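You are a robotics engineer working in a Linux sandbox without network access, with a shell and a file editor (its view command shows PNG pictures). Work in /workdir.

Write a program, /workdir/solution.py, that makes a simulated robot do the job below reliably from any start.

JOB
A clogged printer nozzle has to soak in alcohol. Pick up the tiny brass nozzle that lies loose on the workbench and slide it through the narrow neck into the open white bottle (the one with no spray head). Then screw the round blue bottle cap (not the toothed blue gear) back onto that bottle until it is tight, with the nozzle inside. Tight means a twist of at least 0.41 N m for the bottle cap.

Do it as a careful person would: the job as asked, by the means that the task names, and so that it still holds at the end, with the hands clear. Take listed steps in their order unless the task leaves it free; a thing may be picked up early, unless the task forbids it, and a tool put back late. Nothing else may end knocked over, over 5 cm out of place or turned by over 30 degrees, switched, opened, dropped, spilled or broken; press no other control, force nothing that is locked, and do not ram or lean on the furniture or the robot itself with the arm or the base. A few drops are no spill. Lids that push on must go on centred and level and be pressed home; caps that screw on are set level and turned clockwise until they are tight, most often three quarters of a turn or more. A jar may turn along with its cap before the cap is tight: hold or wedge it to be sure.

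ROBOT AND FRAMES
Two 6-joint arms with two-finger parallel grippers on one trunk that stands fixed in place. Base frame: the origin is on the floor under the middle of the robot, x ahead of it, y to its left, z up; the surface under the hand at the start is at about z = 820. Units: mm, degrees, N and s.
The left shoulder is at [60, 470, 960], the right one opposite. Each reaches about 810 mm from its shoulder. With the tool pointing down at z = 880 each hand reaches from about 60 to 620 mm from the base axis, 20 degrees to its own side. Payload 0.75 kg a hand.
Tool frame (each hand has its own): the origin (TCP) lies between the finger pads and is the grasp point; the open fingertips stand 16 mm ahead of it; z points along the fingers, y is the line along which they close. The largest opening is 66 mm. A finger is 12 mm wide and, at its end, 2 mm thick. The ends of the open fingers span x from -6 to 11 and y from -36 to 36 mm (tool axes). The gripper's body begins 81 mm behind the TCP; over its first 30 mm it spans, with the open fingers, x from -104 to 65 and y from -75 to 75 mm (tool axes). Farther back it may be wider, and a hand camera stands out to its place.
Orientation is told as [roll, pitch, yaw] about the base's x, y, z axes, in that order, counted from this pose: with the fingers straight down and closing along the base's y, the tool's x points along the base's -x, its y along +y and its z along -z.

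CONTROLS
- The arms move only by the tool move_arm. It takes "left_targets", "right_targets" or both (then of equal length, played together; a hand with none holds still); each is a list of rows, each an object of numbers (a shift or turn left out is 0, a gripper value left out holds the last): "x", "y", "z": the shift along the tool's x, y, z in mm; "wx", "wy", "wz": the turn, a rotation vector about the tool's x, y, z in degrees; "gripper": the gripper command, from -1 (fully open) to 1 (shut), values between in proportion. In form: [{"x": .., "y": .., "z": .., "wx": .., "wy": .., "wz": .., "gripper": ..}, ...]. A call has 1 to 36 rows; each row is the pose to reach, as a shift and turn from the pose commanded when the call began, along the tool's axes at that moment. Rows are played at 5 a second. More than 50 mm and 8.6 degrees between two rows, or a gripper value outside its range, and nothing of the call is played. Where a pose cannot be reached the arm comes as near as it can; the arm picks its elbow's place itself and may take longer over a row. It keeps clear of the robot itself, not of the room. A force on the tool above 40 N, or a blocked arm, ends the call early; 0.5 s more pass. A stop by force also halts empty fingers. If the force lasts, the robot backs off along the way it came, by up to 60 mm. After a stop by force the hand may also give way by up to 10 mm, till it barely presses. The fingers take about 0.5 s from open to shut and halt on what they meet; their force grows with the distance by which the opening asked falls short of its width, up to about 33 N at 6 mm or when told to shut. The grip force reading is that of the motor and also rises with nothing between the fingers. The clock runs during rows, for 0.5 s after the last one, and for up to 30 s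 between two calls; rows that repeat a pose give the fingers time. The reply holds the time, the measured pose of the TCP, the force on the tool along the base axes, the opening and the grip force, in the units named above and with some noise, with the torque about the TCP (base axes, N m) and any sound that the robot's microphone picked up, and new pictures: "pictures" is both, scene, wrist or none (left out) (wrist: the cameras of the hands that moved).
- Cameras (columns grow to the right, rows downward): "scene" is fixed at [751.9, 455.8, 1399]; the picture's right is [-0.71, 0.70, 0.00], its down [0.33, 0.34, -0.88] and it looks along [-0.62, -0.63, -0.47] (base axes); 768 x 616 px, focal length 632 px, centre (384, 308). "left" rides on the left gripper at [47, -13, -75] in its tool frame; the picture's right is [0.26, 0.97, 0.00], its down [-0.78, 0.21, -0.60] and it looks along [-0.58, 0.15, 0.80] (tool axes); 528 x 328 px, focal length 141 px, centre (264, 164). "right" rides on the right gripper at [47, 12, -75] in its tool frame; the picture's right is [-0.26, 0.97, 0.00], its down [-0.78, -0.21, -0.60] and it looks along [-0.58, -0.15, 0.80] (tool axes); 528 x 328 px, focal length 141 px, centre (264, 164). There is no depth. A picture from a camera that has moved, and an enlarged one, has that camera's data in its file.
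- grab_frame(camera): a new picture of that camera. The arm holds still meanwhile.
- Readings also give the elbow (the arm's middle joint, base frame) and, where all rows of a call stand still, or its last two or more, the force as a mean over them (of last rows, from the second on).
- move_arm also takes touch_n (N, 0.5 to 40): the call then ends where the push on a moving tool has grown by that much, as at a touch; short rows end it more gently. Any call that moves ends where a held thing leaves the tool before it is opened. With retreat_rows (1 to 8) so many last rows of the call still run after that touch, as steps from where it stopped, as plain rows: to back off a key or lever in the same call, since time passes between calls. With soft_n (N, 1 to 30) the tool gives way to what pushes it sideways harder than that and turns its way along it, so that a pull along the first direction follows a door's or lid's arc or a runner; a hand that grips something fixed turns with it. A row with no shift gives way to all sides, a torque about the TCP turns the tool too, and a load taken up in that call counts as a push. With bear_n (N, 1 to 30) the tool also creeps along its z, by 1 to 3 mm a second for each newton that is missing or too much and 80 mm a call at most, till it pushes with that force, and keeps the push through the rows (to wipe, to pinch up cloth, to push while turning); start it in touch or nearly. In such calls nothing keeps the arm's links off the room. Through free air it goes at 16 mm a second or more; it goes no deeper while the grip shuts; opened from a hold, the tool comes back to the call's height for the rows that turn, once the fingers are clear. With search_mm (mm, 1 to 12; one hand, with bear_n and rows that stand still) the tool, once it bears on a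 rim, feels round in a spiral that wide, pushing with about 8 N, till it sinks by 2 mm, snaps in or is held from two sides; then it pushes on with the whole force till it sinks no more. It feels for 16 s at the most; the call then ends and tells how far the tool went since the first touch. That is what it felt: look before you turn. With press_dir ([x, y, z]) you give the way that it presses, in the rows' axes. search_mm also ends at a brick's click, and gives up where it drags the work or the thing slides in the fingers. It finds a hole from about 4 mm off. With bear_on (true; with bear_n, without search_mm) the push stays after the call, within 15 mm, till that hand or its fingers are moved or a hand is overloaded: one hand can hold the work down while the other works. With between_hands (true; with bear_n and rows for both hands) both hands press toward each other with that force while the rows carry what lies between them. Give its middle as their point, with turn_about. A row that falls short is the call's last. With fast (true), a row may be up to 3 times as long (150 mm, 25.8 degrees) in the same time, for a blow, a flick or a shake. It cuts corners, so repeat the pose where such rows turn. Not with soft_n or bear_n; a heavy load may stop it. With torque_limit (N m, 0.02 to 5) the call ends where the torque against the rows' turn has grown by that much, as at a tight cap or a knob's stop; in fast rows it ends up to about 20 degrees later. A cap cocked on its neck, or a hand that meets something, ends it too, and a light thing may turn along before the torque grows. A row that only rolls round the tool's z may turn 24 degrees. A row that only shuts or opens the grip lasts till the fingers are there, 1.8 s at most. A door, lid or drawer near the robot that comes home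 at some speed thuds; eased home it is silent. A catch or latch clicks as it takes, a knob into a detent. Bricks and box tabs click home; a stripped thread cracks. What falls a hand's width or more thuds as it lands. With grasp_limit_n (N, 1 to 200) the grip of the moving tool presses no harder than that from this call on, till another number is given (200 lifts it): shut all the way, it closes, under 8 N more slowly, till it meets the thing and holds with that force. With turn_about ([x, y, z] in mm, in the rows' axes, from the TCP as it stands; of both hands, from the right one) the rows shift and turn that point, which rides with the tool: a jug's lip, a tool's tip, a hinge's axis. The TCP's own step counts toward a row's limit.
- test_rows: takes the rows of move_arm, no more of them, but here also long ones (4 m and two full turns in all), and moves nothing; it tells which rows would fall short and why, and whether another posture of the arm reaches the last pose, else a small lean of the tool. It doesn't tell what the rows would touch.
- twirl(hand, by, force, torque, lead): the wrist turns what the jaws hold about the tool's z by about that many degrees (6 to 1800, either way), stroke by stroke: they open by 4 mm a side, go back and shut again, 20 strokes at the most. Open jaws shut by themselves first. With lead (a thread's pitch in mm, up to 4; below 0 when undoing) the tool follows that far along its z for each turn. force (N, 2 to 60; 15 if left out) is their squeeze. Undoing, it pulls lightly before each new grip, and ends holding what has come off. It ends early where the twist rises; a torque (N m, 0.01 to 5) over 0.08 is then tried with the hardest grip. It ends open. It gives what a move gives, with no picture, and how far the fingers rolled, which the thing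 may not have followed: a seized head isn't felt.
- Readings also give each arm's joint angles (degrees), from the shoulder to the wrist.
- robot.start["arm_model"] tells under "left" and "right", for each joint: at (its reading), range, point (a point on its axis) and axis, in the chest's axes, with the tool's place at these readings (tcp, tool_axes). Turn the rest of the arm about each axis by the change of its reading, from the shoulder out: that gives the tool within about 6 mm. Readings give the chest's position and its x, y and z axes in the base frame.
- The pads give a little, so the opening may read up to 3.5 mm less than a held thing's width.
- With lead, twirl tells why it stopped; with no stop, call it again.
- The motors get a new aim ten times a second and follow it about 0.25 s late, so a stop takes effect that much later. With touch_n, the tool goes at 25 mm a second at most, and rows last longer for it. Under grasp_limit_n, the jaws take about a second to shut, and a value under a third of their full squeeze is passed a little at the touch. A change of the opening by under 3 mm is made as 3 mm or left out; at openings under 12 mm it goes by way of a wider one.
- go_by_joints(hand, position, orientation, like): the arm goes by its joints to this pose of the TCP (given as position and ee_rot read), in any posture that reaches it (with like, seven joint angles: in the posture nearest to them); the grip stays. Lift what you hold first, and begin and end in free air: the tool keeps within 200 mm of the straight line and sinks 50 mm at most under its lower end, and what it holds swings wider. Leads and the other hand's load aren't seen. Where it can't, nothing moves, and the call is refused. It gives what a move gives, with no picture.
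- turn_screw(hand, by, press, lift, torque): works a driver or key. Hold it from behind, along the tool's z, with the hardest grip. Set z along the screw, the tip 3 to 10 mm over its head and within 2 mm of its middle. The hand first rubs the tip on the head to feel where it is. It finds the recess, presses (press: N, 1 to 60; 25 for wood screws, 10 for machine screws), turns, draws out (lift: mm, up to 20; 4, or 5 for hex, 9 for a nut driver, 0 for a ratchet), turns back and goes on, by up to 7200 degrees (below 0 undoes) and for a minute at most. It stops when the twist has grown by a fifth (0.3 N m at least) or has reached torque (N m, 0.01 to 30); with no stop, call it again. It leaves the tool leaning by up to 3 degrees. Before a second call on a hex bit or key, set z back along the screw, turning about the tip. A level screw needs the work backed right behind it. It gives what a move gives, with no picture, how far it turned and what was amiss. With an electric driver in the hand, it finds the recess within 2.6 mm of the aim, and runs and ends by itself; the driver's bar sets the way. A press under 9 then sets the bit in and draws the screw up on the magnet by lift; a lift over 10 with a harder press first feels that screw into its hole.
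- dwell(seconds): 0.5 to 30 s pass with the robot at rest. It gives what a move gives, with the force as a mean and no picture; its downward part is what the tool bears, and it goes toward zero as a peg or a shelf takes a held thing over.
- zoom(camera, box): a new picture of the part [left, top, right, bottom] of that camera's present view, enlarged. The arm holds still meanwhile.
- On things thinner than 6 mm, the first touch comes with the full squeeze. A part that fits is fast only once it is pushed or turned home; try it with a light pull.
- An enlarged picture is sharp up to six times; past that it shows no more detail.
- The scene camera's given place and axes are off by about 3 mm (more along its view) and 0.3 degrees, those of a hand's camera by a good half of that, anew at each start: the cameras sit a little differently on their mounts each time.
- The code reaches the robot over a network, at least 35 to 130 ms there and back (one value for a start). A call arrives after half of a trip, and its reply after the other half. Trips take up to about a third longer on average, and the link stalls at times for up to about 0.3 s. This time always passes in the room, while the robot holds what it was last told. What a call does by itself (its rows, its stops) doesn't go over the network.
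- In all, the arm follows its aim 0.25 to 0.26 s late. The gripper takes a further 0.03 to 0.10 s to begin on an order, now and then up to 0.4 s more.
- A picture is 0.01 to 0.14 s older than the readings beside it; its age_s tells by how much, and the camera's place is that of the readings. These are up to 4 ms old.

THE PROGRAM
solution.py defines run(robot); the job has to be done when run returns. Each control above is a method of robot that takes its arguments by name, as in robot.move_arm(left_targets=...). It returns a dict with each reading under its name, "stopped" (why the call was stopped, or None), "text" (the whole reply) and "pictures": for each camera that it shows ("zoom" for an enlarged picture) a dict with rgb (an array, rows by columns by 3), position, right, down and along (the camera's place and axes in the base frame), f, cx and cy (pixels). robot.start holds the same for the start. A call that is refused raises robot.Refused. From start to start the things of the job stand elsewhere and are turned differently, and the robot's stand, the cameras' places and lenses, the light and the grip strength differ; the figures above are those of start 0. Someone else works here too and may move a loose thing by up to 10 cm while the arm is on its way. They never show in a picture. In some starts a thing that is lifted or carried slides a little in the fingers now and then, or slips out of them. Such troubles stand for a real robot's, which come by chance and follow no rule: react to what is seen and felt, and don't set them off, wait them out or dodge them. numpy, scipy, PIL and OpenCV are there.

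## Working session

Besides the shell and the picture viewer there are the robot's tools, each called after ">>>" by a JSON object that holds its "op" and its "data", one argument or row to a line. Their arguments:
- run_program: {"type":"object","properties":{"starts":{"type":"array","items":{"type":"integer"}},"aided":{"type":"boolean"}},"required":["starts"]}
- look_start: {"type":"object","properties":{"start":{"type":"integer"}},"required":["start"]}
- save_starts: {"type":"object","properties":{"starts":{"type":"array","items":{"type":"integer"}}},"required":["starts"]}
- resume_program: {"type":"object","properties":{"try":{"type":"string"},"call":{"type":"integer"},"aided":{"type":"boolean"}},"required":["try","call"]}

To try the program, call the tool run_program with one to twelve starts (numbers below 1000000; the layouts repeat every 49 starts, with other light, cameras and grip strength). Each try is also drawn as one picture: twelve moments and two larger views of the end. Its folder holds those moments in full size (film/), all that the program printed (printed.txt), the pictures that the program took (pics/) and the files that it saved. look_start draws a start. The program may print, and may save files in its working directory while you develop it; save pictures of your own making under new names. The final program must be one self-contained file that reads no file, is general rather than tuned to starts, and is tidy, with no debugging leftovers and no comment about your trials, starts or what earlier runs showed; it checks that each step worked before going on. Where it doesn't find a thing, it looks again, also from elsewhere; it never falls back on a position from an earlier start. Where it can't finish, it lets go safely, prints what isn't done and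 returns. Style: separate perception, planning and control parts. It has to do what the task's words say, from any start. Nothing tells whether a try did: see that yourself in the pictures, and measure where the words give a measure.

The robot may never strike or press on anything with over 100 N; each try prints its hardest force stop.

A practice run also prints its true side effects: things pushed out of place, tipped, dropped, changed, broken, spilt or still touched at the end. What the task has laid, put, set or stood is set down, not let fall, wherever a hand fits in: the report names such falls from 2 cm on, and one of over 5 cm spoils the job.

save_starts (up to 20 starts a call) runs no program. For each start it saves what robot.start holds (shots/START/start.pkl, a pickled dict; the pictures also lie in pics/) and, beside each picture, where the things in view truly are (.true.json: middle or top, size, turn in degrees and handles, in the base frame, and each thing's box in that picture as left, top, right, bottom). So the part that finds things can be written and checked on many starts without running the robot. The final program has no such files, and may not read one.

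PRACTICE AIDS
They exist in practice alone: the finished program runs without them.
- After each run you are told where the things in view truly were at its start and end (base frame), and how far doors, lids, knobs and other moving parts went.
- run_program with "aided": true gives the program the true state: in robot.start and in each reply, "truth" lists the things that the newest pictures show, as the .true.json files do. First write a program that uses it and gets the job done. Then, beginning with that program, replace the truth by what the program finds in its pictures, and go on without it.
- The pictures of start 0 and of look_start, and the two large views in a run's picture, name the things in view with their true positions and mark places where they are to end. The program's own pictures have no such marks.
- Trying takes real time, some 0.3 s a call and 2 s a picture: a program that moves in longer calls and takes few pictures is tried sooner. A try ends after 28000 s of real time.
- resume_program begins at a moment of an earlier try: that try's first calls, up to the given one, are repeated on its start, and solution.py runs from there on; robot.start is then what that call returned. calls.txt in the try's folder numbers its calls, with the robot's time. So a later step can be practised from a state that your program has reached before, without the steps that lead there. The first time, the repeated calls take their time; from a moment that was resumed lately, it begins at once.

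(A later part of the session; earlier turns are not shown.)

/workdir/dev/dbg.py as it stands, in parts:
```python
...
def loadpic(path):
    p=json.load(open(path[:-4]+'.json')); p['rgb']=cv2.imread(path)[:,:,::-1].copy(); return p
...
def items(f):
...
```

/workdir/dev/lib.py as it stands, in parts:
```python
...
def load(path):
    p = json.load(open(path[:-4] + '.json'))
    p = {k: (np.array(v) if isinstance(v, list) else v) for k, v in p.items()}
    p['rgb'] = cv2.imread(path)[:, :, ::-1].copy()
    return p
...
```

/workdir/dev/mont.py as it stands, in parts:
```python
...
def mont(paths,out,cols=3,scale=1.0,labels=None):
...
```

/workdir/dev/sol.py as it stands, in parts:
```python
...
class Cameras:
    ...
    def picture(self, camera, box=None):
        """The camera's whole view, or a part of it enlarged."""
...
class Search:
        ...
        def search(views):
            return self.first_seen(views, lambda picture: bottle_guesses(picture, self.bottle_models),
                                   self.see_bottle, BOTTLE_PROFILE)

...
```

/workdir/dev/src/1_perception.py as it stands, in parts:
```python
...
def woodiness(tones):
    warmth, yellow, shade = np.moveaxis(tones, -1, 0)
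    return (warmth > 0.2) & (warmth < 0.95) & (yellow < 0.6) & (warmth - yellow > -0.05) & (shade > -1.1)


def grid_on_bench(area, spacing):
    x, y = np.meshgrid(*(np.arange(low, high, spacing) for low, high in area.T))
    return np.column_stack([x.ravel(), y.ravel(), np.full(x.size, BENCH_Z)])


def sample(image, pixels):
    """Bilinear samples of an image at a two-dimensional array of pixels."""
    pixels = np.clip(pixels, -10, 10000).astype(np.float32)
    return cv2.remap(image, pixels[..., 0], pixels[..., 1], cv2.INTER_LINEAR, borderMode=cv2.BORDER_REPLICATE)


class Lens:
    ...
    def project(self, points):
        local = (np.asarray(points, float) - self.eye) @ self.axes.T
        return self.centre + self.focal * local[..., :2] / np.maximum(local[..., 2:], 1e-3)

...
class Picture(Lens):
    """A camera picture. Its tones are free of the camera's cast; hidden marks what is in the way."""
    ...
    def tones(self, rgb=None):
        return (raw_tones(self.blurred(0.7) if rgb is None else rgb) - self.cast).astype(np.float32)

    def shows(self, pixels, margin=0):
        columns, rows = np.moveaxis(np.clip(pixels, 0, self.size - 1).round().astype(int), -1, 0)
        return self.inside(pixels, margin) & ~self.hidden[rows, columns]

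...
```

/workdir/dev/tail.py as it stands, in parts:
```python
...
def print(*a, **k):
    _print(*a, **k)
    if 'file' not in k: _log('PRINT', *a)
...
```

```bash
cd /workdir/dev && sed -n 78,166p ../runs/035_start117/log.txt | cut -c1-190; ls ../runs/035_start117/pics | sed -n 1,400p | grep -v json | awk -F_ '$1>=138 && $1<=148' ; grep -n "^14[0-9]" ../runs/035_start117/calls.txt | cut -c1-150
```

```text
[ 64.3 c67]        = fit_bottle #26 hand None
[ 64.3 c67]      = find_cap Pose([ 468.8 -119.7  820. ] [ 0.   0.  57.3] q0.00)
[ 64.3 c67]      = plan (4.77, R[z[ -6.4  13.4 -55.3] x[ 23.9 -49.9 -14.8]])
[ 64.3 c67]      > make_room Pose([ 468.8 -119.7  820. ] [ 0.   0.  57.3] q0.00)
[ 64.3 c70]        = plan_place_aside (0.73, [535.  15. 820.])
[ 64.3 c70]        > take
[ 69.1 c71]            grip l 66.0 -> 65.5 force 0.0
[ 72.1 c72]          > confirm_bottle
[ 72.1 c73]            = fit_bottle #27 scene Pose([521.9 -26.2 816.6] [ 0.1 -0.4 57.3] q0.89) moved [ 0.1 -0.6 -3.4]
[ 77.0 c76]            move l to [ 485.3   12.7 1009.5] err [-1.3 -0.3 -4.8] rot 0.7 w 65.5 q [ 47.  26. 101.  -0. -31.  -0.]
[ 77.0 c77]          = fit_bottle #28 hand Pose([529.7 -19.7 804.2] [ 3.9  1.6 57.1] q0.99) moved [ 19.2  12.  -16.2]
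[ 78.8 c78]            move l to [541.2 -20.9 993.2] err [-0.  -0.  -1.2] rot 0.4 w 65.5 q [ 45.  37.  83.  -5. -23.   8.]
[ 78.8 c79]          = fit_bottle #29 hand Pose([528.5 -20.  809.4] [ 4.6  1.3 57.1] q0.90) moved [ 0.9 -1.4  5.1]
[ 80.1 c80]            move l to [541.4 -21.9 968.3] err [ 0.3 -0.   3.5] rot 0.2 w 65.5 q [ 45.  39.  83.  -4. -25.   7.]
[ 80.1 c81]          = fit_bottle #30 hand Pose([527.8 -18.  809.9] [ 5.8  0.6 57. ] q0.87) moved [ 2.8 -0.1  0.2]
[ 81.5 c82]            move l to [543.  -21.2 948.4] err [0.  0.5 0.7] rot 0.4 w 65.5 q [ 45.  41.  83.  -3. -26.   7.]
[ 81.5 c83]          = fit_bottle #31 hand Pose([530.2 -17.1 809.9] [ 5.7  0.5 57. ] q0.78) moved [2.2 0.5 0. ]
[ 84.2 c85]            move l to [545.2 -20.5 948.4] err [ 0.6  1.1 -0. ] rot 0.3 w 65.5 q [ 45.  41.  83.  -3. -25.   7.]
[ 84.2 c86]          = fit_bottle #32 hand Pose([530.  -17.5 810.2] [ 5.7  0.5 57. ] q0.78) moved [-0.2 -0.3  0.3]
[ 86.8 c88]            move l to [545.1 -20.8 948.8] err [1.4 1.1 0.1] rot 0.1 w 65.5 q [ 45.  41.  82.  -4. -25.   8.]
[ 86.8 c89]          = fit_bottle #33 hand Pose([529.7 -17.5 810.2] [ 5.8  0.5 57. ] q0.82) moved [-0.2  0.1  0. ]
[ 89.6 c91]            move l to [544.8 -20.8 948.8] err [0.8 0.7 0.2] rot 0.3 w 65.5 q [ 45.  41.  82.  -4. -25.   8.]
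[ 89.6 c92]          = fit_bottle #34 hand Pose([530.  -17.1 810.1] [ 5.7  0.5 57. ] q0.79) moved [ 0.2  0.4 -0.1]
[ 89.6 c92]          > grip
[ 92.5 c93]              move l to [545.  -20.4 918.7] err [ 1.1 -0.8  2.4] rot 0.5 w 65.5 q [ 45.  45.  82.  -3. -29.   7.]
[ 93.8 c94]              grip l 0 -> 61.2 force 30.7
[ 93.8 c95]               TRUE alcohol bottle [525.0, -27.0, 909.0] 0 -72.0
[ 93.8 c95]            = fit_bottle #35 hand Pose([531.6 -17.3 810.4] [ 5.5  0.1 57. ] q0.80) moved [ 1.  -1.4  0.3]
[ 93.8 c95]        > carry [13.  41.8  0. ]
[100.4 c99]            move l to [546.1 -21.5 934.8] err [ 1.   1.2 -2.5] rot 0.7 w 61.2 q [ 45.  44.  82.  -2. -27.   7.]
[100.4 c100]             TRUE alcohol bottle [527.0, -26.0, 921.0] 0 -71.0
[100.4 c100]          = fit_bottle #36 hand Pose([531.9 -16.5 822. ] [ 5.9  0.3 57. ] q0.80) moved [ 0. -0. -0.]
[100.4 c100]            slid False Pose([111.4   1.6   2.7] [-57.1  -0.6  -4.4] q0.80)
[102.3 c101]            move l to [552.7  -0.2 934.8] err [ 1.5  0.2 -0.1] rot 0.4 w 61.2 q [ 43.  42.  85.  -4. -29.   8.]
[102.3 c102]             TRUE alcohol bottle [534.0, -6.0, 923.0] 0 -71.0
[102.3 c102]          = fit_bottle #37 hand Pose([539.1   3.2 824.4] [ 5.8  0.5 57. ] q0.80) moved [ 0. -0.  0.]
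[102.3 c102]            slid False Pose([111.4   1.5   2.8] [-57.1  -0.6  -4.4] q0.80)
[104.4 c103]            move l to [559.3  21.1 934.8] err [-0.5  1.8  1.3] rot 0.2 w 61.2 q [ 41.  40.  89.  -3. -31.   7.]
[104.4 c104]             TRUE alcohol bottle [539.0, 17.0, 924.0] 0 -68.0
[104.4 c104]          = fit_bottle #38 hand Pose([545.   25.9 825.9] [ 5.2  0.6 57.1] q0.74) moved [ 0.  -0.1  0.3]
[104.4 c104]            slid False Pose([111.    2.    3.3] [-57.1  -0.8  -4.6] q0.74)
[104.4 c104]        > set_down
[107.5 c105]            move l to [559.4  22.7 919. ] err [0.2 0.  1.8] rot 0.5 w 61.2 q [ 41.  42.  89.  -3. -33.   7.]
[110.0 c107]            grip l 66.0 -> 65.9 force 0.1
[110.0 c108]             TRUE alcohol bottle [539.0, 16.0, 909.0] 0 -69.0
[110.0 c108]          = fit_bottle #39 hand Pose([545.   25.3 810.4] [ 5.6  0.7 57. ] q0.85) moved [-0.8  2.1  0. ]
[110.0 c108]        > leave
[111.3 c109]            grip l 66.0 -> 65.9 force 0.0
[115.5 c110]            move l to [ 559.8   22.7 1015. ] err [-0.1 -0.2 -7. ] rot 0.5 w 65.9 q [ 41.  32.  87.  -5. -21.   9.]
[117.0 c111]            move l to [ 516.4   63.1 1008. ] err [ 1.4 -0.2 -0.1] rot 0.2 w 65.9 q [ 41.  23. 103.  -5. -28.   9.]
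[119.0 c112]            move l to [ 517.8   62.9 1095.9] err [-1.3 -0.5 -3.3] rot 0.6 w 65.9 q [ 41.  15.  97. -12. -14.  15.]
[125.3 c116]            move l to [ 335.8  380.3 1125. ] err [ 0.5 -0.8  0.6] rot 0.4 w 65.9 q [ 18. -15.  94.   0.  96.  -0.]
[125.3 c116]        > find_bottle
[125.3 c117]          = fit_bottle #40 scene Pose([534.   15.9 816.6] [ 0.1 -0.3 57.3] q0.88) moved [-1.2 -2.  -3.4]
[125.3 c117]      = plan (0.15, R[z[  0.    0.  -57.3] x[-56.3 -10.5   0. ]])
[125.3 c117]      > approach Pose([ 468.8 -119.7  820. ] [ 0.   0.  57.3] q0.00)
[125.3 c117]        = plan (0.15, R[z[  0.    0.  -57.3] x[-56.3 -10.5   0. ]])
[127.7 c118]          grip r 50.0 -> 50.0 force 0.2
[130.6 c119]        > confirm_bottle
[130.6 c120]          = fit_bottle #41 scene Pose([534.   16.  816.7] [ 0.1 -0.3 57.3] q0.88) moved [ 0.2 -0.4 -3.3]
[134.8 c122]          move r to [ 469.7 -119.5  939. ] err [-0.9 -1.   1.1] rot 0.6 w 50.0 q [41. 40. 52. -1. 88. 30.]
[134.8 c123]        = camera_offset #42 hand [-0.   1.8  2.5]
[134.8 c124]        = fit_cap #43 hand Pose([ 462.9 -114.5  818.3] [-0.3 -0.3 57.3] q1.00) moved [-5.9  5.2 -1.7]
[134.8 c124]      = approach .
[134.8 c124]      > pick Pose([ 468.8 -119.7  820. ] [ 0.   0.  57.3] q0.00)
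[134.8 c125]        = fit_cap #44 hand Pose([ 462.9 -114.6  818.2] [-0.4 -0.3 57.3] q1.00) moved [-5.9  5.1 -1.8]
[137.9 c127]          move r to [ 463.8 -114.5  887.2] err [-1.4 -0.4 -1.5] rot 0.4 w 50.0 q [41. 41. 60.  0. 78. 31.]
[137.9 c128]        = fit_cap #45 hand Pose([ 462.1 -116.   818.7] [ 0.2 -1.1 57.3] q0.96) moved [-0.8 -1.6  0.5]
[139.6 c129]          move r to [ 463.1 -116.2  859.8] err [0.8 0.  1.4] rot 0.3 w 50.0 q [41. 42. 63.  1. 74. 30.]
[139.6 c130]        = fit_cap #46 hand Pose([ 461.5 -116.6  819.3] [ 0.2 -1.3 57.3] q0.99) moved [-0.6 -0.6  0.6]
[141.6 c131]          move r to [ 462.5 -116.8  846.5] err [-0.4  0.  -0.2] rot 0.4 w 50.0 q [41. 43. 66.  1. 71. 30.]
[141.6 c132]        = fit_cap #47 hand Pose([ 461.5 -117.2  819.6] [ 0.  -1.5 57.3] q0.97) moved [-0.  -0.7  0.2]
[144.2 c134]          move r to [ 462.5 -117.5  838.8] err [0.1 0.5 0.9] rot 0.2 w 50.0 q [41. 43. 66.  1. 70. 30.]
[144.2 c135]        = fit_cap #48 hand Pose([ 461.3 -117.   819.8] [-0.1 -1.3 57.3] q0.97) moved [-0.2  0.2  0.2]
[145.7 c136]          grip r 0 -> 29.9 force 31.0
[147.5 c137]          move r to [ 462.5 -117.4  864.6] err [-2.8 -3.  -7. ] rot 0.9 w 29.9 q [41. 42. 65.  1. 73. 30.]
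[147.5 c138]           TRUE bottle cap [457.0, -123.0, 846.0] 1 -90.0
[147.5 c138]        = fit_held_cap #49 hand Pose([ 1.2 -0.3 19.8] [  0.2   0.2 -57.3] q0.96)
[147.5 c138]    = pick_up .
[150.6 c139]      move r to [ 440.8 -136.7 1051.7] err [-1.7 -3.   1.8] rot 0.5 w 29.9 q [ 41.  33.  43.   1. 104.  31.]
[154.7 c141]      move r to [ 335.8 -380.5 1125. ] err [ 1.3 -0.2 -0.3] rot 0.1 w 29.9 q [ 18. -15.  94.  -0.  96.  -0.]
[154.7 c142]       TRUE bottle cap [334.0, -383.0, 1114.0] 4 -85.0
[154.7 c142]    = fit_held_cap #50 hand Pose([ 1.4 -0.3 20.1] [ -0.2  -0.2 -57.3] q0.96)
[154.7 c145]    = plan_capping_place (10.55, [295. -15. 820.])
[154.7 c145]    > take
[156.7 c146]        grip l 66.0 -> 65.9 force 0.1
[159.7 c147]      > confirm_bottle
[159.7 c148]           TRUE bottle cap [334.0, -383.0, 1113.0] 4 -85.0
[159.7 c148]        = fit_bottle #51 scene Pose([534.   15.9 816.6] [ 0.1 -0.3 57.3] q0.88) moved [ 0.1 -0.6 -3.4]
139_zoom.png
143_zoom.png
144_zoom.png
145_zoom.png
148_zoom.png
140:140 153.5 s move_arm
141:141 154.7 s move_arm
142:142 154.8 s zoom
143:143 154.9 s grab_frame
144:144 154.9 s grab_frame
145:145 155.0 s grab_frame
146:146 156.7 s move_arm
147:147 159.7 s go_by_joints
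148:148 159.7 s zoom
149:149 162.4 s move_arm
```

```bash
cd /workdir/dev && cat mont.py; ls ../runs/035_start117/pics | grep -v json | sed -n 55,75p; python - <<'E'
from dbg import *
d='/workdir/runs/035_start117/'
import glob
fs=[f for f in sorted(glob.glob(d+'pics/14*.png'))]
print(fs)
ims=[cv2.imread(f) for f in fs if any(k in f for k in ('144','145','146'))]+[cv2.resize(cv2.imread(d+'clutter145.png'),None,fx=0.7,fy=0.7)]
mont(ims,'m1.png',2)
E
```

```text
import sys,cv2,numpy as np
def mont(paths,out,cols=3,scale=1.0,labels=None):
    ims=[]
    for i,p in enumerate(paths):
        im=cv2.imread(p) if isinstance(p,str) else p.copy()
        if scale!=1: im=cv2.resize(im,None,fx=scale,fy=scale,interpolation=cv2.INTER_AREA if scale<1 else cv2.INTER_CUBIC)
        lab=labels[i] if labels else (p[-28:] if isinstance(p,str) else str(i))
        cv2.putText(im,str(lab),(4,14),cv2.FONT_HERSHEY_SIMPLEX,0.5,(0,0,0),3);cv2.putText(im,str(lab),(4,14),cv2.FONT_HERSHEY_SIMPLEX,0.5,(0,255,255),1)
        ims.append(im)
    h=max(i.shape[0] for i in ims);w=max(i.shape[1] for i in ims)
    rows=(len(ims)+cols-1)//cols
    M=np.zeros((rows*h,cols*w,3),np.uint8)
    for k,im in enumerate(ims):
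        r,c=divmod(k,cols);M[r*h:r*h+im.shape[0],c*w:c*w+im.shape[1]]=im
    cv2.imwrite(out,M)
if __name__=='__main__':
    mont(sys.argv[4:],sys.argv[1],int(sys.argv[2]),float(sys.argv[3]))
1013_zoom.png
1014_zoom.png
1019_scene.png
1020_zoom.png
1021_zoom.png
1022_zoom.png
1025_right.png
1026_zoom.png
1027_zoom.png
1028_zoom.png
102_zoom.png
1031_right.png
1032_zoom.png
1033_zoom.png
1034_zoom.png
1037_right.png
1038_zoom.png
1039_zoom.png
1040_zoom.png
1043_scene.png
1044_zoom.png
['/workdir/runs/035_start117/pics/143_zoom.png', '/workdir/runs/035_start117/pics/144_zoom.png', '/workdir/runs/035_start117/pics/145_zoom.png', '/workdir/runs/035_start117/pics/148_zoom.png']
```

View /workdir/dev/m1.png

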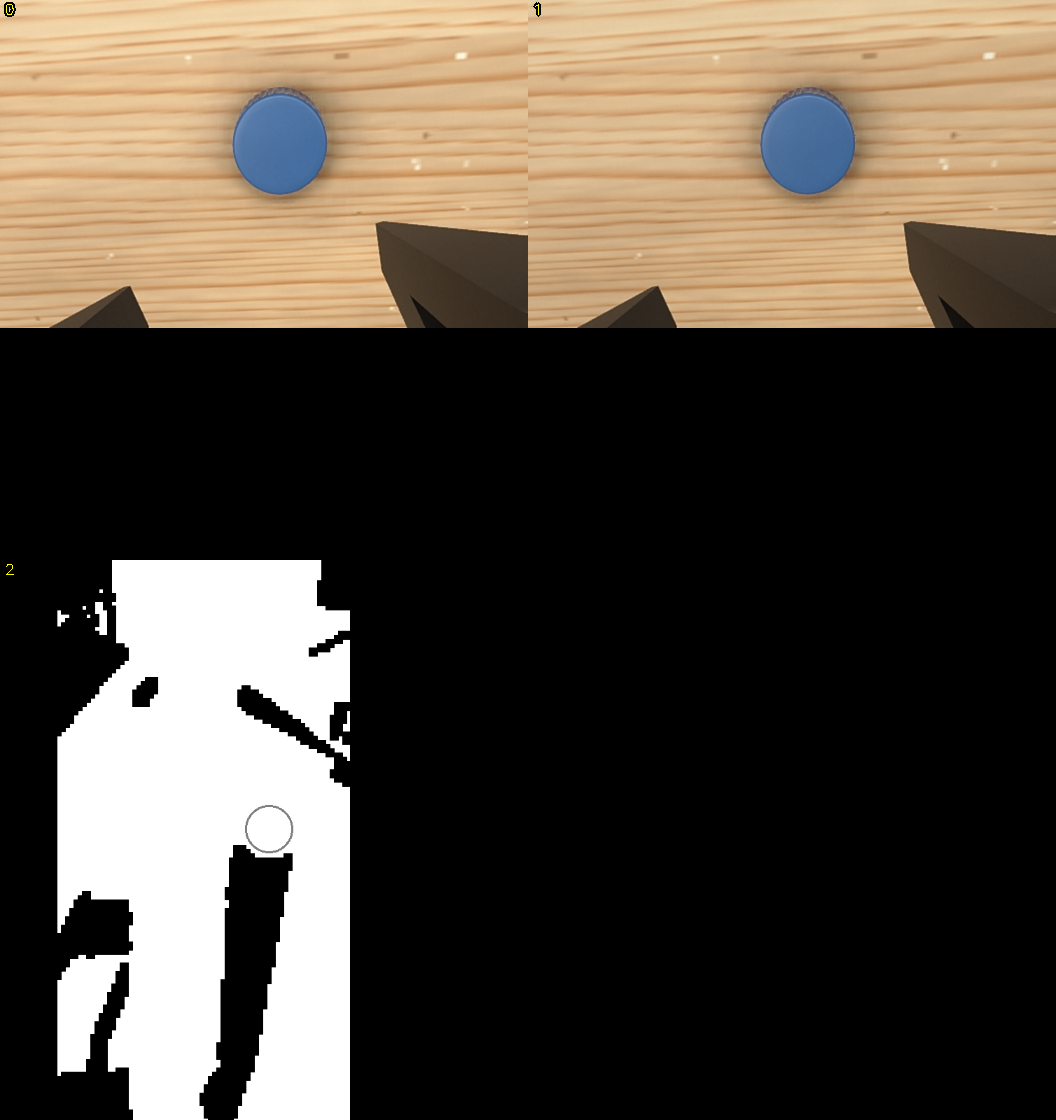

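```bash
cd /workdir/dev && ls ../runs/035_start117/pics | grep -v json | grep -v zoom | sort -n | head -30; python - <<'E'
from dbg import *
d='/workdir/runs/035_start117/pics/'
import os
fs=sorted([f for f in os.listdir(d) if f.endswith('png') and 'zoom' not in f],key=lambda f:int(f.split('_')[0]))
fs=[f for f in fs if 150<int(f.split('_')[0])<200][:3]
print(fs)
ims=[]
for f in fs:
    p=Picture(loadpic(d+f)); w=woodiness(p.tones()); im=cv2.imread(d+f); ims.append(im); o=im.copy(); o[~w]=o[~w]//3+np.array([100,0,0],np.uint8); ims.append(o); print(p.cast)
mont(ims,'m1.png',2,scale=0.8)
E
```

```text
000_left.png
000_right.png
000_scene.png
001_scene.png
003_scene.png
066_scene.png
068_left.png
069_right.png
071_scene.png
075_left.png
078_scene.png
079_left.png
080_right.png
165_scene.png
166_left.png
167_right.png
242_left.png
253_scene.png
259_scene.png
263_left.png
267_right.png
274_left.png
280_left.png
289_left.png
295_scene.png
302_right.png
309_right.png
315_right.png
324_scene.png
329_scene.png
['165_scene.png', '166_left.png', '167_right.png']
[-0.1  -0.01  5.65]
[-0.04  0.    5.6 ]
[-0.    0.02  5.55]
```

View /workdir/dev/m1.png

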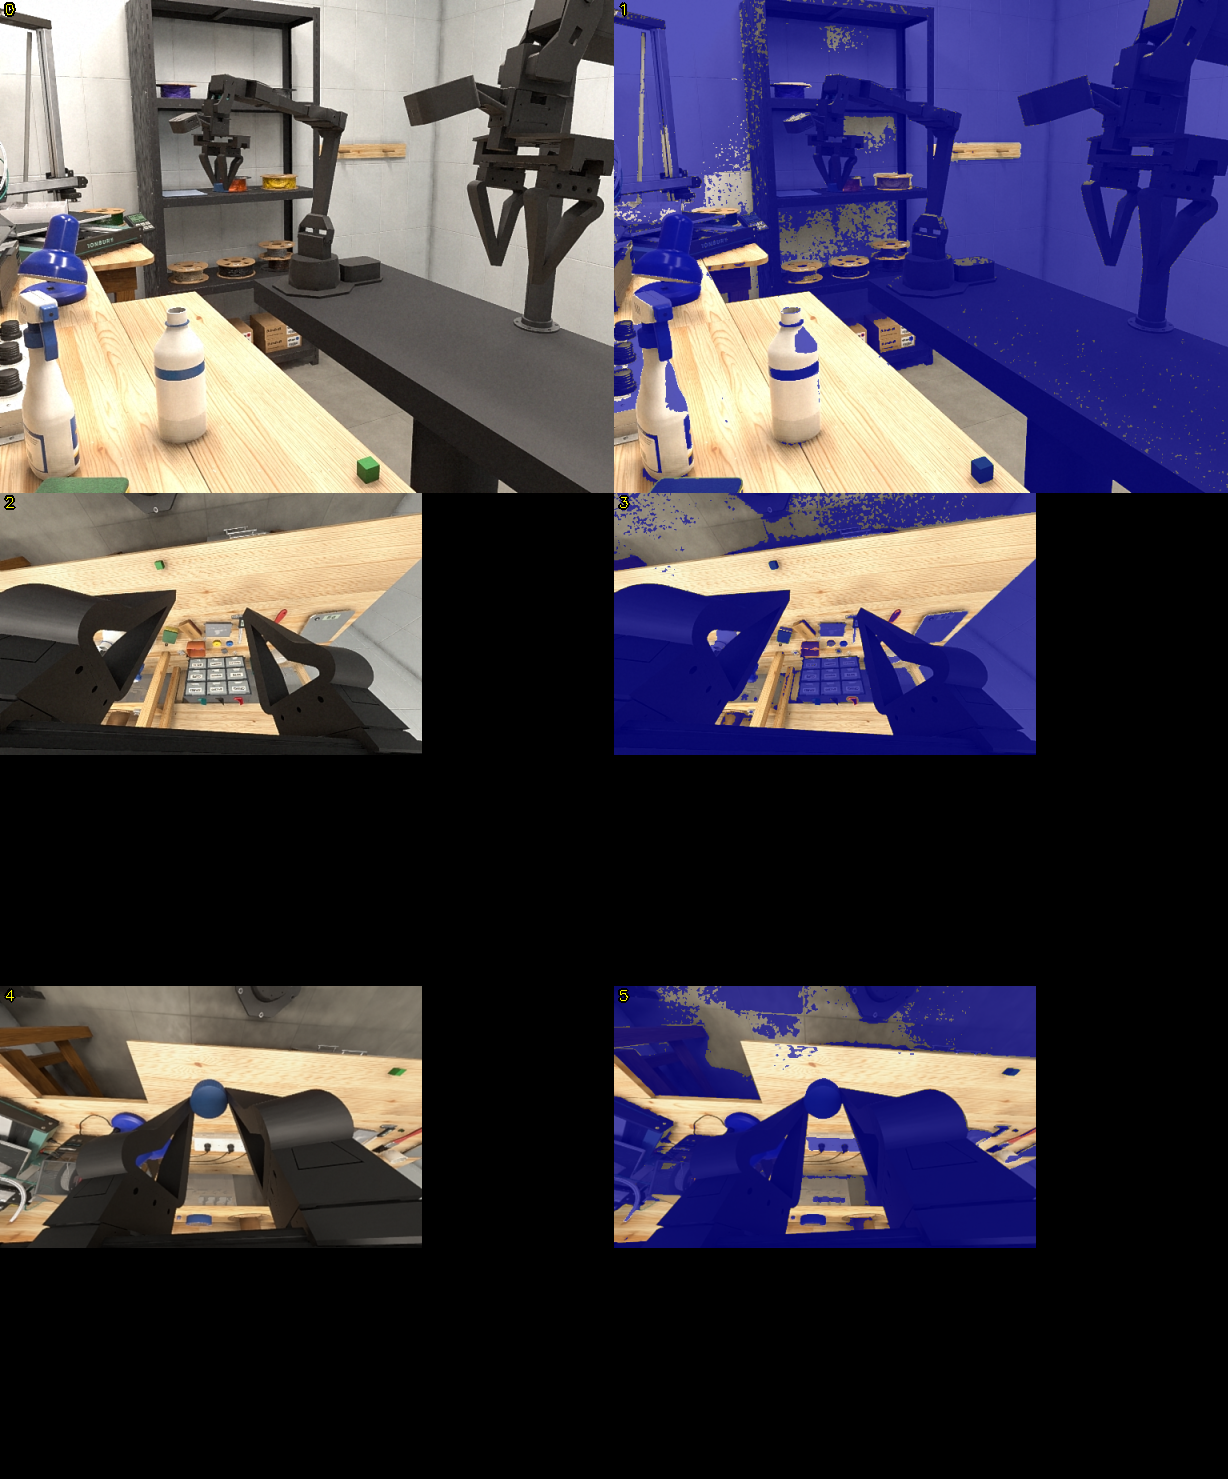

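```bash
cd /workdir/dev && cat > edge.py <<'E'
from dbg import *
import os,re
seen={}
for d in sorted(glob.glob('/workdir/runs/*'))+sorted(glob.glob('/workdir/shots/*')):
    s=int(re.search(r'(\d+)$',d)[1]); f=d+'/pics/000_scene.png'
    if os.path.exists(f): seen.setdefault(s,f)
def lampx(s):
    for k in (s%49,):
        for c in ('scene','left','right'):
            f=f'/workdir/shots/{k}/pics/000_{c}.true.json'
            if os.path.exists(f):
                for t in json.load(open(f))['things']:
                    if t['name']=='lamp head': return t['centre'][0]-544
                    if t['name']=='spray bottle trigger': return t['centre'][0]-593
                    if t['name']=='bottle cap': return t['centre'][0]-360
if __name__=='__main__':
    rows=[]
    for s,f in sorted(seen.items()):
        p=Picture(loadpic(f)); pts=grid_on_bench(np.array([[150.,-300],[500,300]]),5.0); px=p.project(pts)
        t=sample(p.tones(),px[None])[0]; t[~p.shows(px)]=np.nan; t=t.reshape(120,-1,3); m=np.nanmedian(t,axis=0); xs=np.arange(150,500,5.)
        dx=lampx(s)
        if dx is None: print(s,'?'); continue
        e=240+dx; i=np.searchsorted(xs,e)
        rows.append((s,dx,*m[i-4],*m[i+3],m[i+3:,2].min(),m[i+3:,0].min(), xs[i-4+np.argmax(np.diff(m[i-4:i+4,2]))]+2.5-dx))
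    r=np.array(rows); print(len(r),np.unique(r[:,1],return_counts=True))
    for n,c in zip('floor_w floor_y floor_s bench_w bench_y bench_s minshade minwarm edge'.split(),r[:,2:].T): print(n,np.percentile(c,[0,5,50,95,100]))
    print(r[np.argsort(-r[:,4])[:8]])
E
python edge.py 2>&1 | tail -30; ls ../shots | wc -l
```

```text
98 (array([  0.,  50., 100.]), array([73, 18,  7]))
floor_w [-0.03  0.07  0.19  0.53  0.55]
floor_y [0.01 0.06 0.09 0.33 0.34]
floor_s [-2.24 -2.08 -0.67 -0.47 -0.41]
bench_w [0.04 0.28 0.34 0.37 0.38]
bench_y [0.03 0.18 0.21 0.22 0.23]
bench_s [-1.18 -0.18 -0.13 -0.07  0.34]
minshade [-1.53 -0.55 -0.3  -0.23 -0.2 ]
minwarm [0.04 0.14 0.31 0.34 0.35]
edge [222.5  222.5  232.5  243.25 252.5 ]
[[ 61.     0.    -0.03   0.01  -0.41   0.35   0.21  -0.1   -0.35   0.13 232.5 ]
 [ 69.     0.     0.47   0.29  -0.44   0.26   0.2   -0.12  -0.25   0.26 247.5 ]
 [114.     0.     0.54   0.34  -0.45   0.33   0.21  -0.11  -0.23   0.29 232.5 ]
 [111.     0.     0.53   0.34  -0.45   0.34   0.21  -0.11  -0.24   0.31 232.5 ]
 [107.     0.     0.48   0.31  -0.47   0.35   0.21  -0.13  -0.23   0.31 237.5 ]
 [ 14.     0.     0.53   0.33  -0.47   0.37   0.22  -0.1   -0.24   0.32 227.5 ]
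 [ 29.     0.     0.46   0.3   -0.48   0.36   0.22  -0.13  -0.27   0.32 232.5 ]
 [ 67.     0.     0.55   0.34  -0.49   0.26   0.19  -0.13  -0.22   0.25 232.5 ]]
35
```

```bash
cd /workdir/dev && cat > t8.py <<'E'
from edge import *
ims=[];lab=[]
pts=grid_on_bench(np.array([[100.,-400],[500,400]]),4.0)
info=[]
for s,f in sorted(seen.items()):
    p=Picture(loadpic(f)); px=p.project(pts); t=sample(p.tones(),px[None])[0]; t[~p.shows(px)]=np.nan
    m=np.nanmedian(t.reshape(200,100,3)[25:175],axis=0); i=int((240+lampx(s)-100)/4)
    info.append((s,m[i+3:,2].min()))
worst=[s for s,_ in sorted(info,key=lambda a:a[1])[:7]]
for s in worst+[61,69,114,111,14,117,68,19,115,120,0,1,2,3,4,5,6]:
    p=Picture(loadpic(seen[s])); px=p.project(pts); im=sample(p.rgb,px[None])[0]; im[~p.shows(px)]=(255,0,255)
    im=cv2.resize(im.reshape(200,100,3)[::-1,:,::-1].astype(np.uint8),None,fx=1.6,fy=1.6); x=int((235+lampx(s)-100)/4*1.6); im[:30,x]=(0,0,255); im[-30:,x]=(0,0,255)
    ims.append(im); lab.append('%d'%s)
mont(ims,'m1.png',8,labels=lab)
E
python t8.py 2>/dev/null
```

```text
(no output)
```

View /workdir/dev/m1.png

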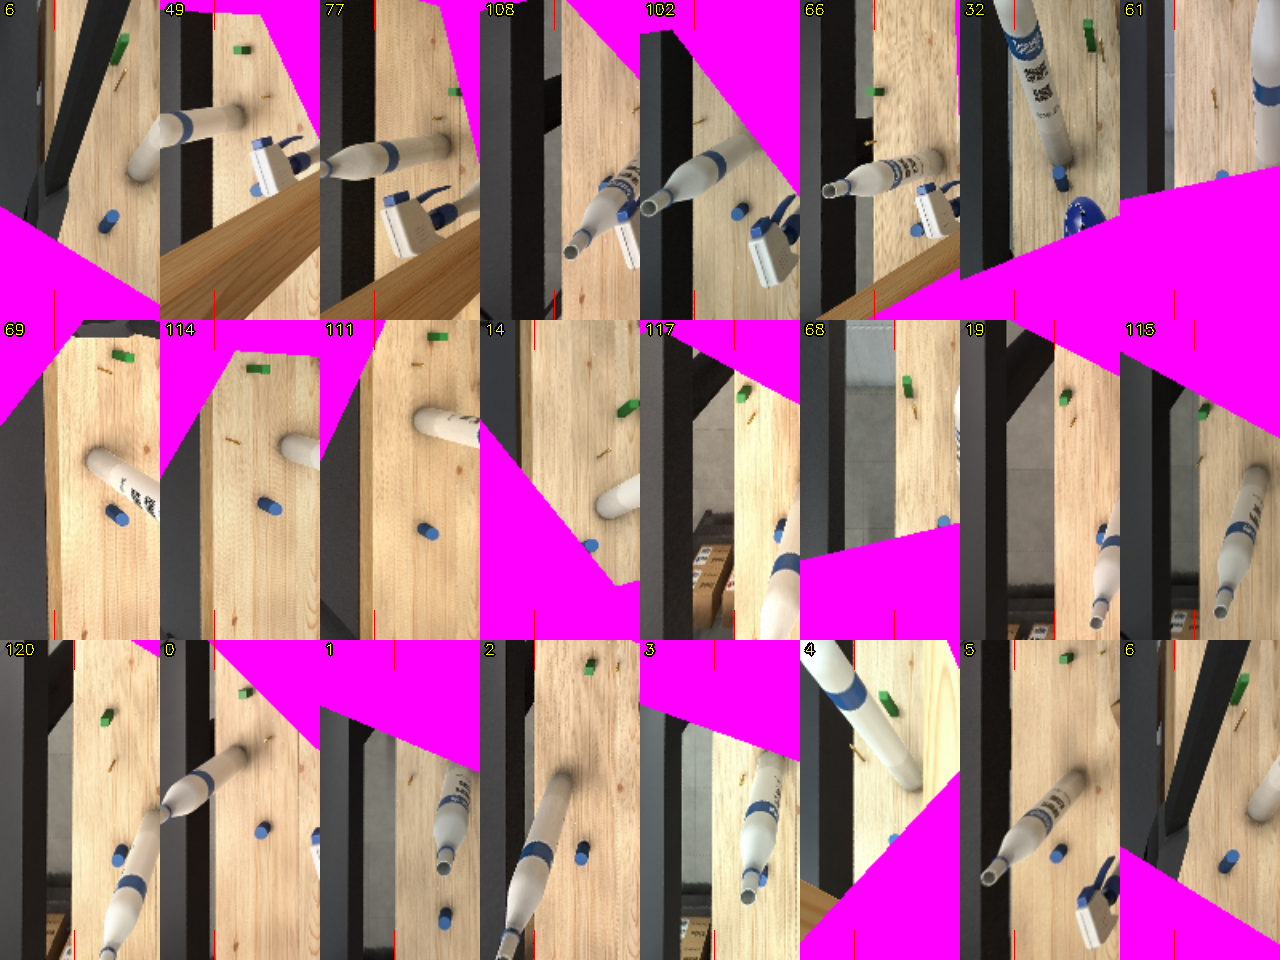

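```bash
cd /workdir/dev && cat > t9.py <<'E'
from edge import *
def bench_front(picture, thr, share):
    points = grid_on_bench(np.array([[150.0, -300.0], [500.0, 300.0]]), 5.0)
    pixels = picture.project(points)
    tones = sample(picture.tones(), pixels[None])[0]
    votes = ((woodiness(tones) & (tones[:, 2] > thr)) - share) * picture.shows(pixels)
    fronts = np.unique(points[:, 0])
    return max(fronts, key=lambda x: votes[points[:, 0] >= x].sum())
P={s:{c:Picture(loadpic(f.replace('scene',c))) for c in ('scene','left','right')} for s,f in seen.items()}
for cam in ('scene','left','right'):
  for thr in (-0.3,-0.35,-0.4):
    for share in (0.3,0.4):
        e={s:bench_front(p[cam],thr,share)-235-lampx(s) for s,p in P.items()}
        v=np.array(list(e.values())); o=sorted(e,key=e.get)
        print(cam,thr,share,np.percentile(v,[0,5,50,95,100]),o[:3],o[-4:])
E
python t9.py 2>/dev/null
```

```text
scene -0.3 0.3 [ -5.  -5.   5.  15. 105.] [16, 3, 5] [101, 115, 108, 11]
scene -0.3 0.4 [ -5.  -5.   5.  15. 105.] [16, 3, 5] [115, 108, 6, 11]
scene -0.35 0.3 [ -5.  -5.   5.  15. 105.] [16, 3, 5] [101, 115, 108, 11]
scene -0.35 0.4 [ -5.  -5.   5.  15. 105.] [16, 3, 5] [115, 108, 6, 11]
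scene -0.4 0.3 [-10.   -5.    2.5  15.  105. ] [114, 16, 3] [101, 115, 108, 11]
scene -0.4 0.4 [ -5.  -5.   5.  15. 105.] [16, 3, 5] [115, 108, 6, 11]
left -0.3 0.3 [-25. -20.   0.  25.  90.] [50, 99, 110] [108, 123, 59, 28]
left -0.3 0.4 [-25.   -20.     0.    25.75  95.  ] [99, 110, 12] [108, 10, 59, 28]
left -0.35 0.3 [-25. -20.   0.  25.  90.] [50, 99, 110] [74, 123, 59, 28]
left -0.35 0.4 [-25.   -20.     0.    25.75  95.  ] [99, 110, 12] [108, 10, 59, 28]
left -0.4 0.3 [-25. -20.   0.  25.  90.] [50, 99, 110] [74, 123, 59, 28]
left -0.4 0.4 [-25.   -20.     0.    25.75  95.  ] [99, 110, 12] [108, 10, 59, 28]
right -0.3 0.3 [-45. -30.   0.  20.  25.] [60, 17, 66] [119, 16, 65, 83]
right -0.3 0.4 [-45. -25.   0.  20.  30.] [60, 17, 66] [119, 16, 65, 83]
right -0.35 0.3 [-45. -30.   0.  20.  25.] [60, 17, 66] [119, 16, 65, 83]
right -0.35 0.4 [-45. -25.   0.  20.  30.] [60, 17, 66] [119, 16, 65, 83]
right -0.4 0.3 [-45. -30.   0.  20.  25.] [60, 17, 66] [119, 16, 65, 83]
right -0.4 0.4 [-45.   -25.75   0.    20.    30.  ] [60, 66, 17] [119, 16, 65, 83]
```

```bash
cd /workdir/dev && python - <<'E' 2>/dev/null
from edge import *
ims=[cv2.imread(seen[s]) for s in (11,60,108,10)]+[cv2.imread(seen[28].replace('scene','left')),cv2.imread(seen[11].replace('scene','left'))]
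print([lampx(s) for s in (11,60,108,10,28)])
mont(ims,'m1.png',3,scale=0.55,labels=[11,60,108,10,28,11])
E
```

```text
[0.0, 0.0, 50.0, 50.0, 0.0]
```

View /workdir/dev/m1.png

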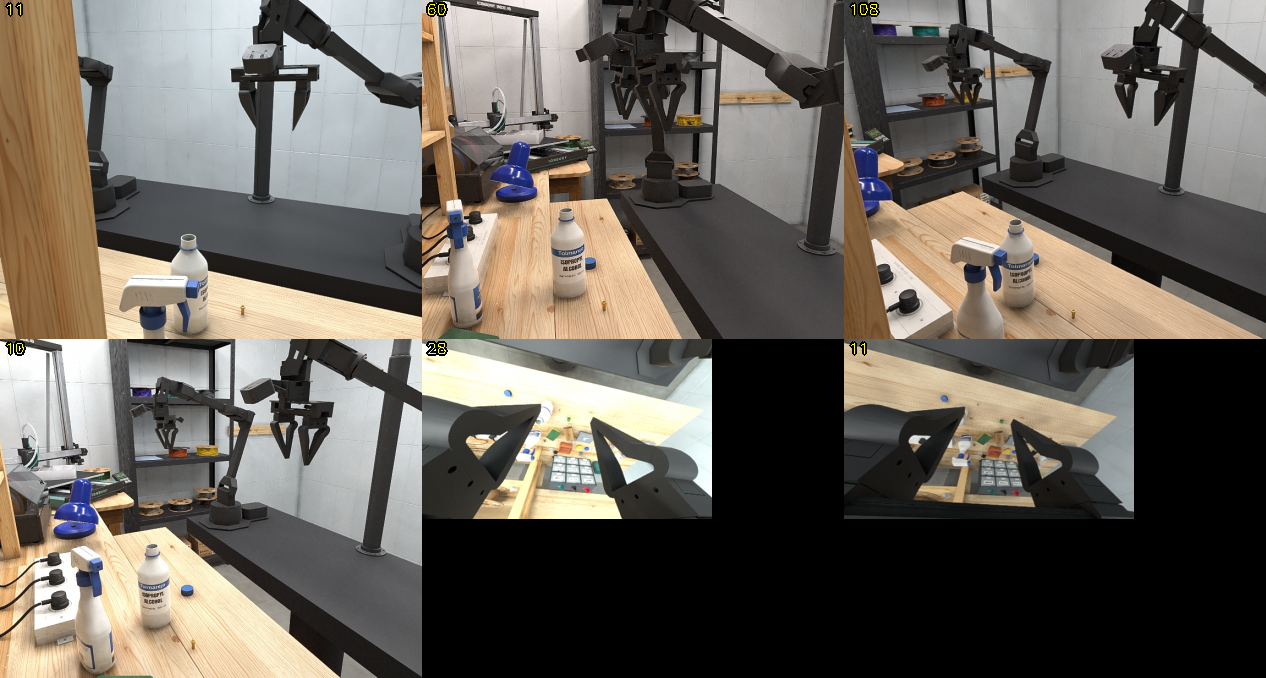

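```bash
cd /workdir/dev && python - <<'E'
import glob,re,numpy as np
E=[];F=[]
for d in sorted(glob.glob('/workdir/runs/03[0-9]*')):
    try: L=open(d+'/log.txt').read().split('\n')
    except: continue
    for i,l in enumerate(L):
        if '> set_down' in l and 'move l' in L[i+1]:
            e=[float(x) for x in re.search(r'err \[(.*?)\]',L[i+1])[1].split()]; E.append((e[2],'slid True' in L[i-1],d[-12:]))
        if 'slid False' in l:
            for k in range(i-1,i-6,-1):
                if 'move l' in L[k]: F.append([float(x) for x in re.search(r'err \[(.*?)\]',L[k])[1].split()][2]); break
for s in (False,True):
    v=np.array([e for e,a,_ in E if a==s]); print(s,len(v),np.percentile(v,[0,2,10,25,50,75,90,98,100]))
print(np.percentile(F,[0,2,10,25,50,75,90,98,100]))
print(sorted(E)[:8])
E
```

```text
False 149 [-2.5   -0.612  0.7    1.2    1.5    1.8    2.4    4.228 25.8  ]
True 38 [0.6   0.6   0.97  1.125 1.4   1.6   1.8   2.4   2.4  ]
[-7.2   -3.    -1.9   -1.    -0.1    1.     2.03   3.626  8.3  ]
[(-2.5, False, '/033_start79'), (-1.7, False, '035_start117'), (-0.9, False, '/030_start62'), (-0.6, False, '034_start111'), (-0.4, False, '/031_start67'), (-0.2, False, '/033_start82'), (0.2, False, '/030_start60'), (0.2, False, '034_start102')]
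```

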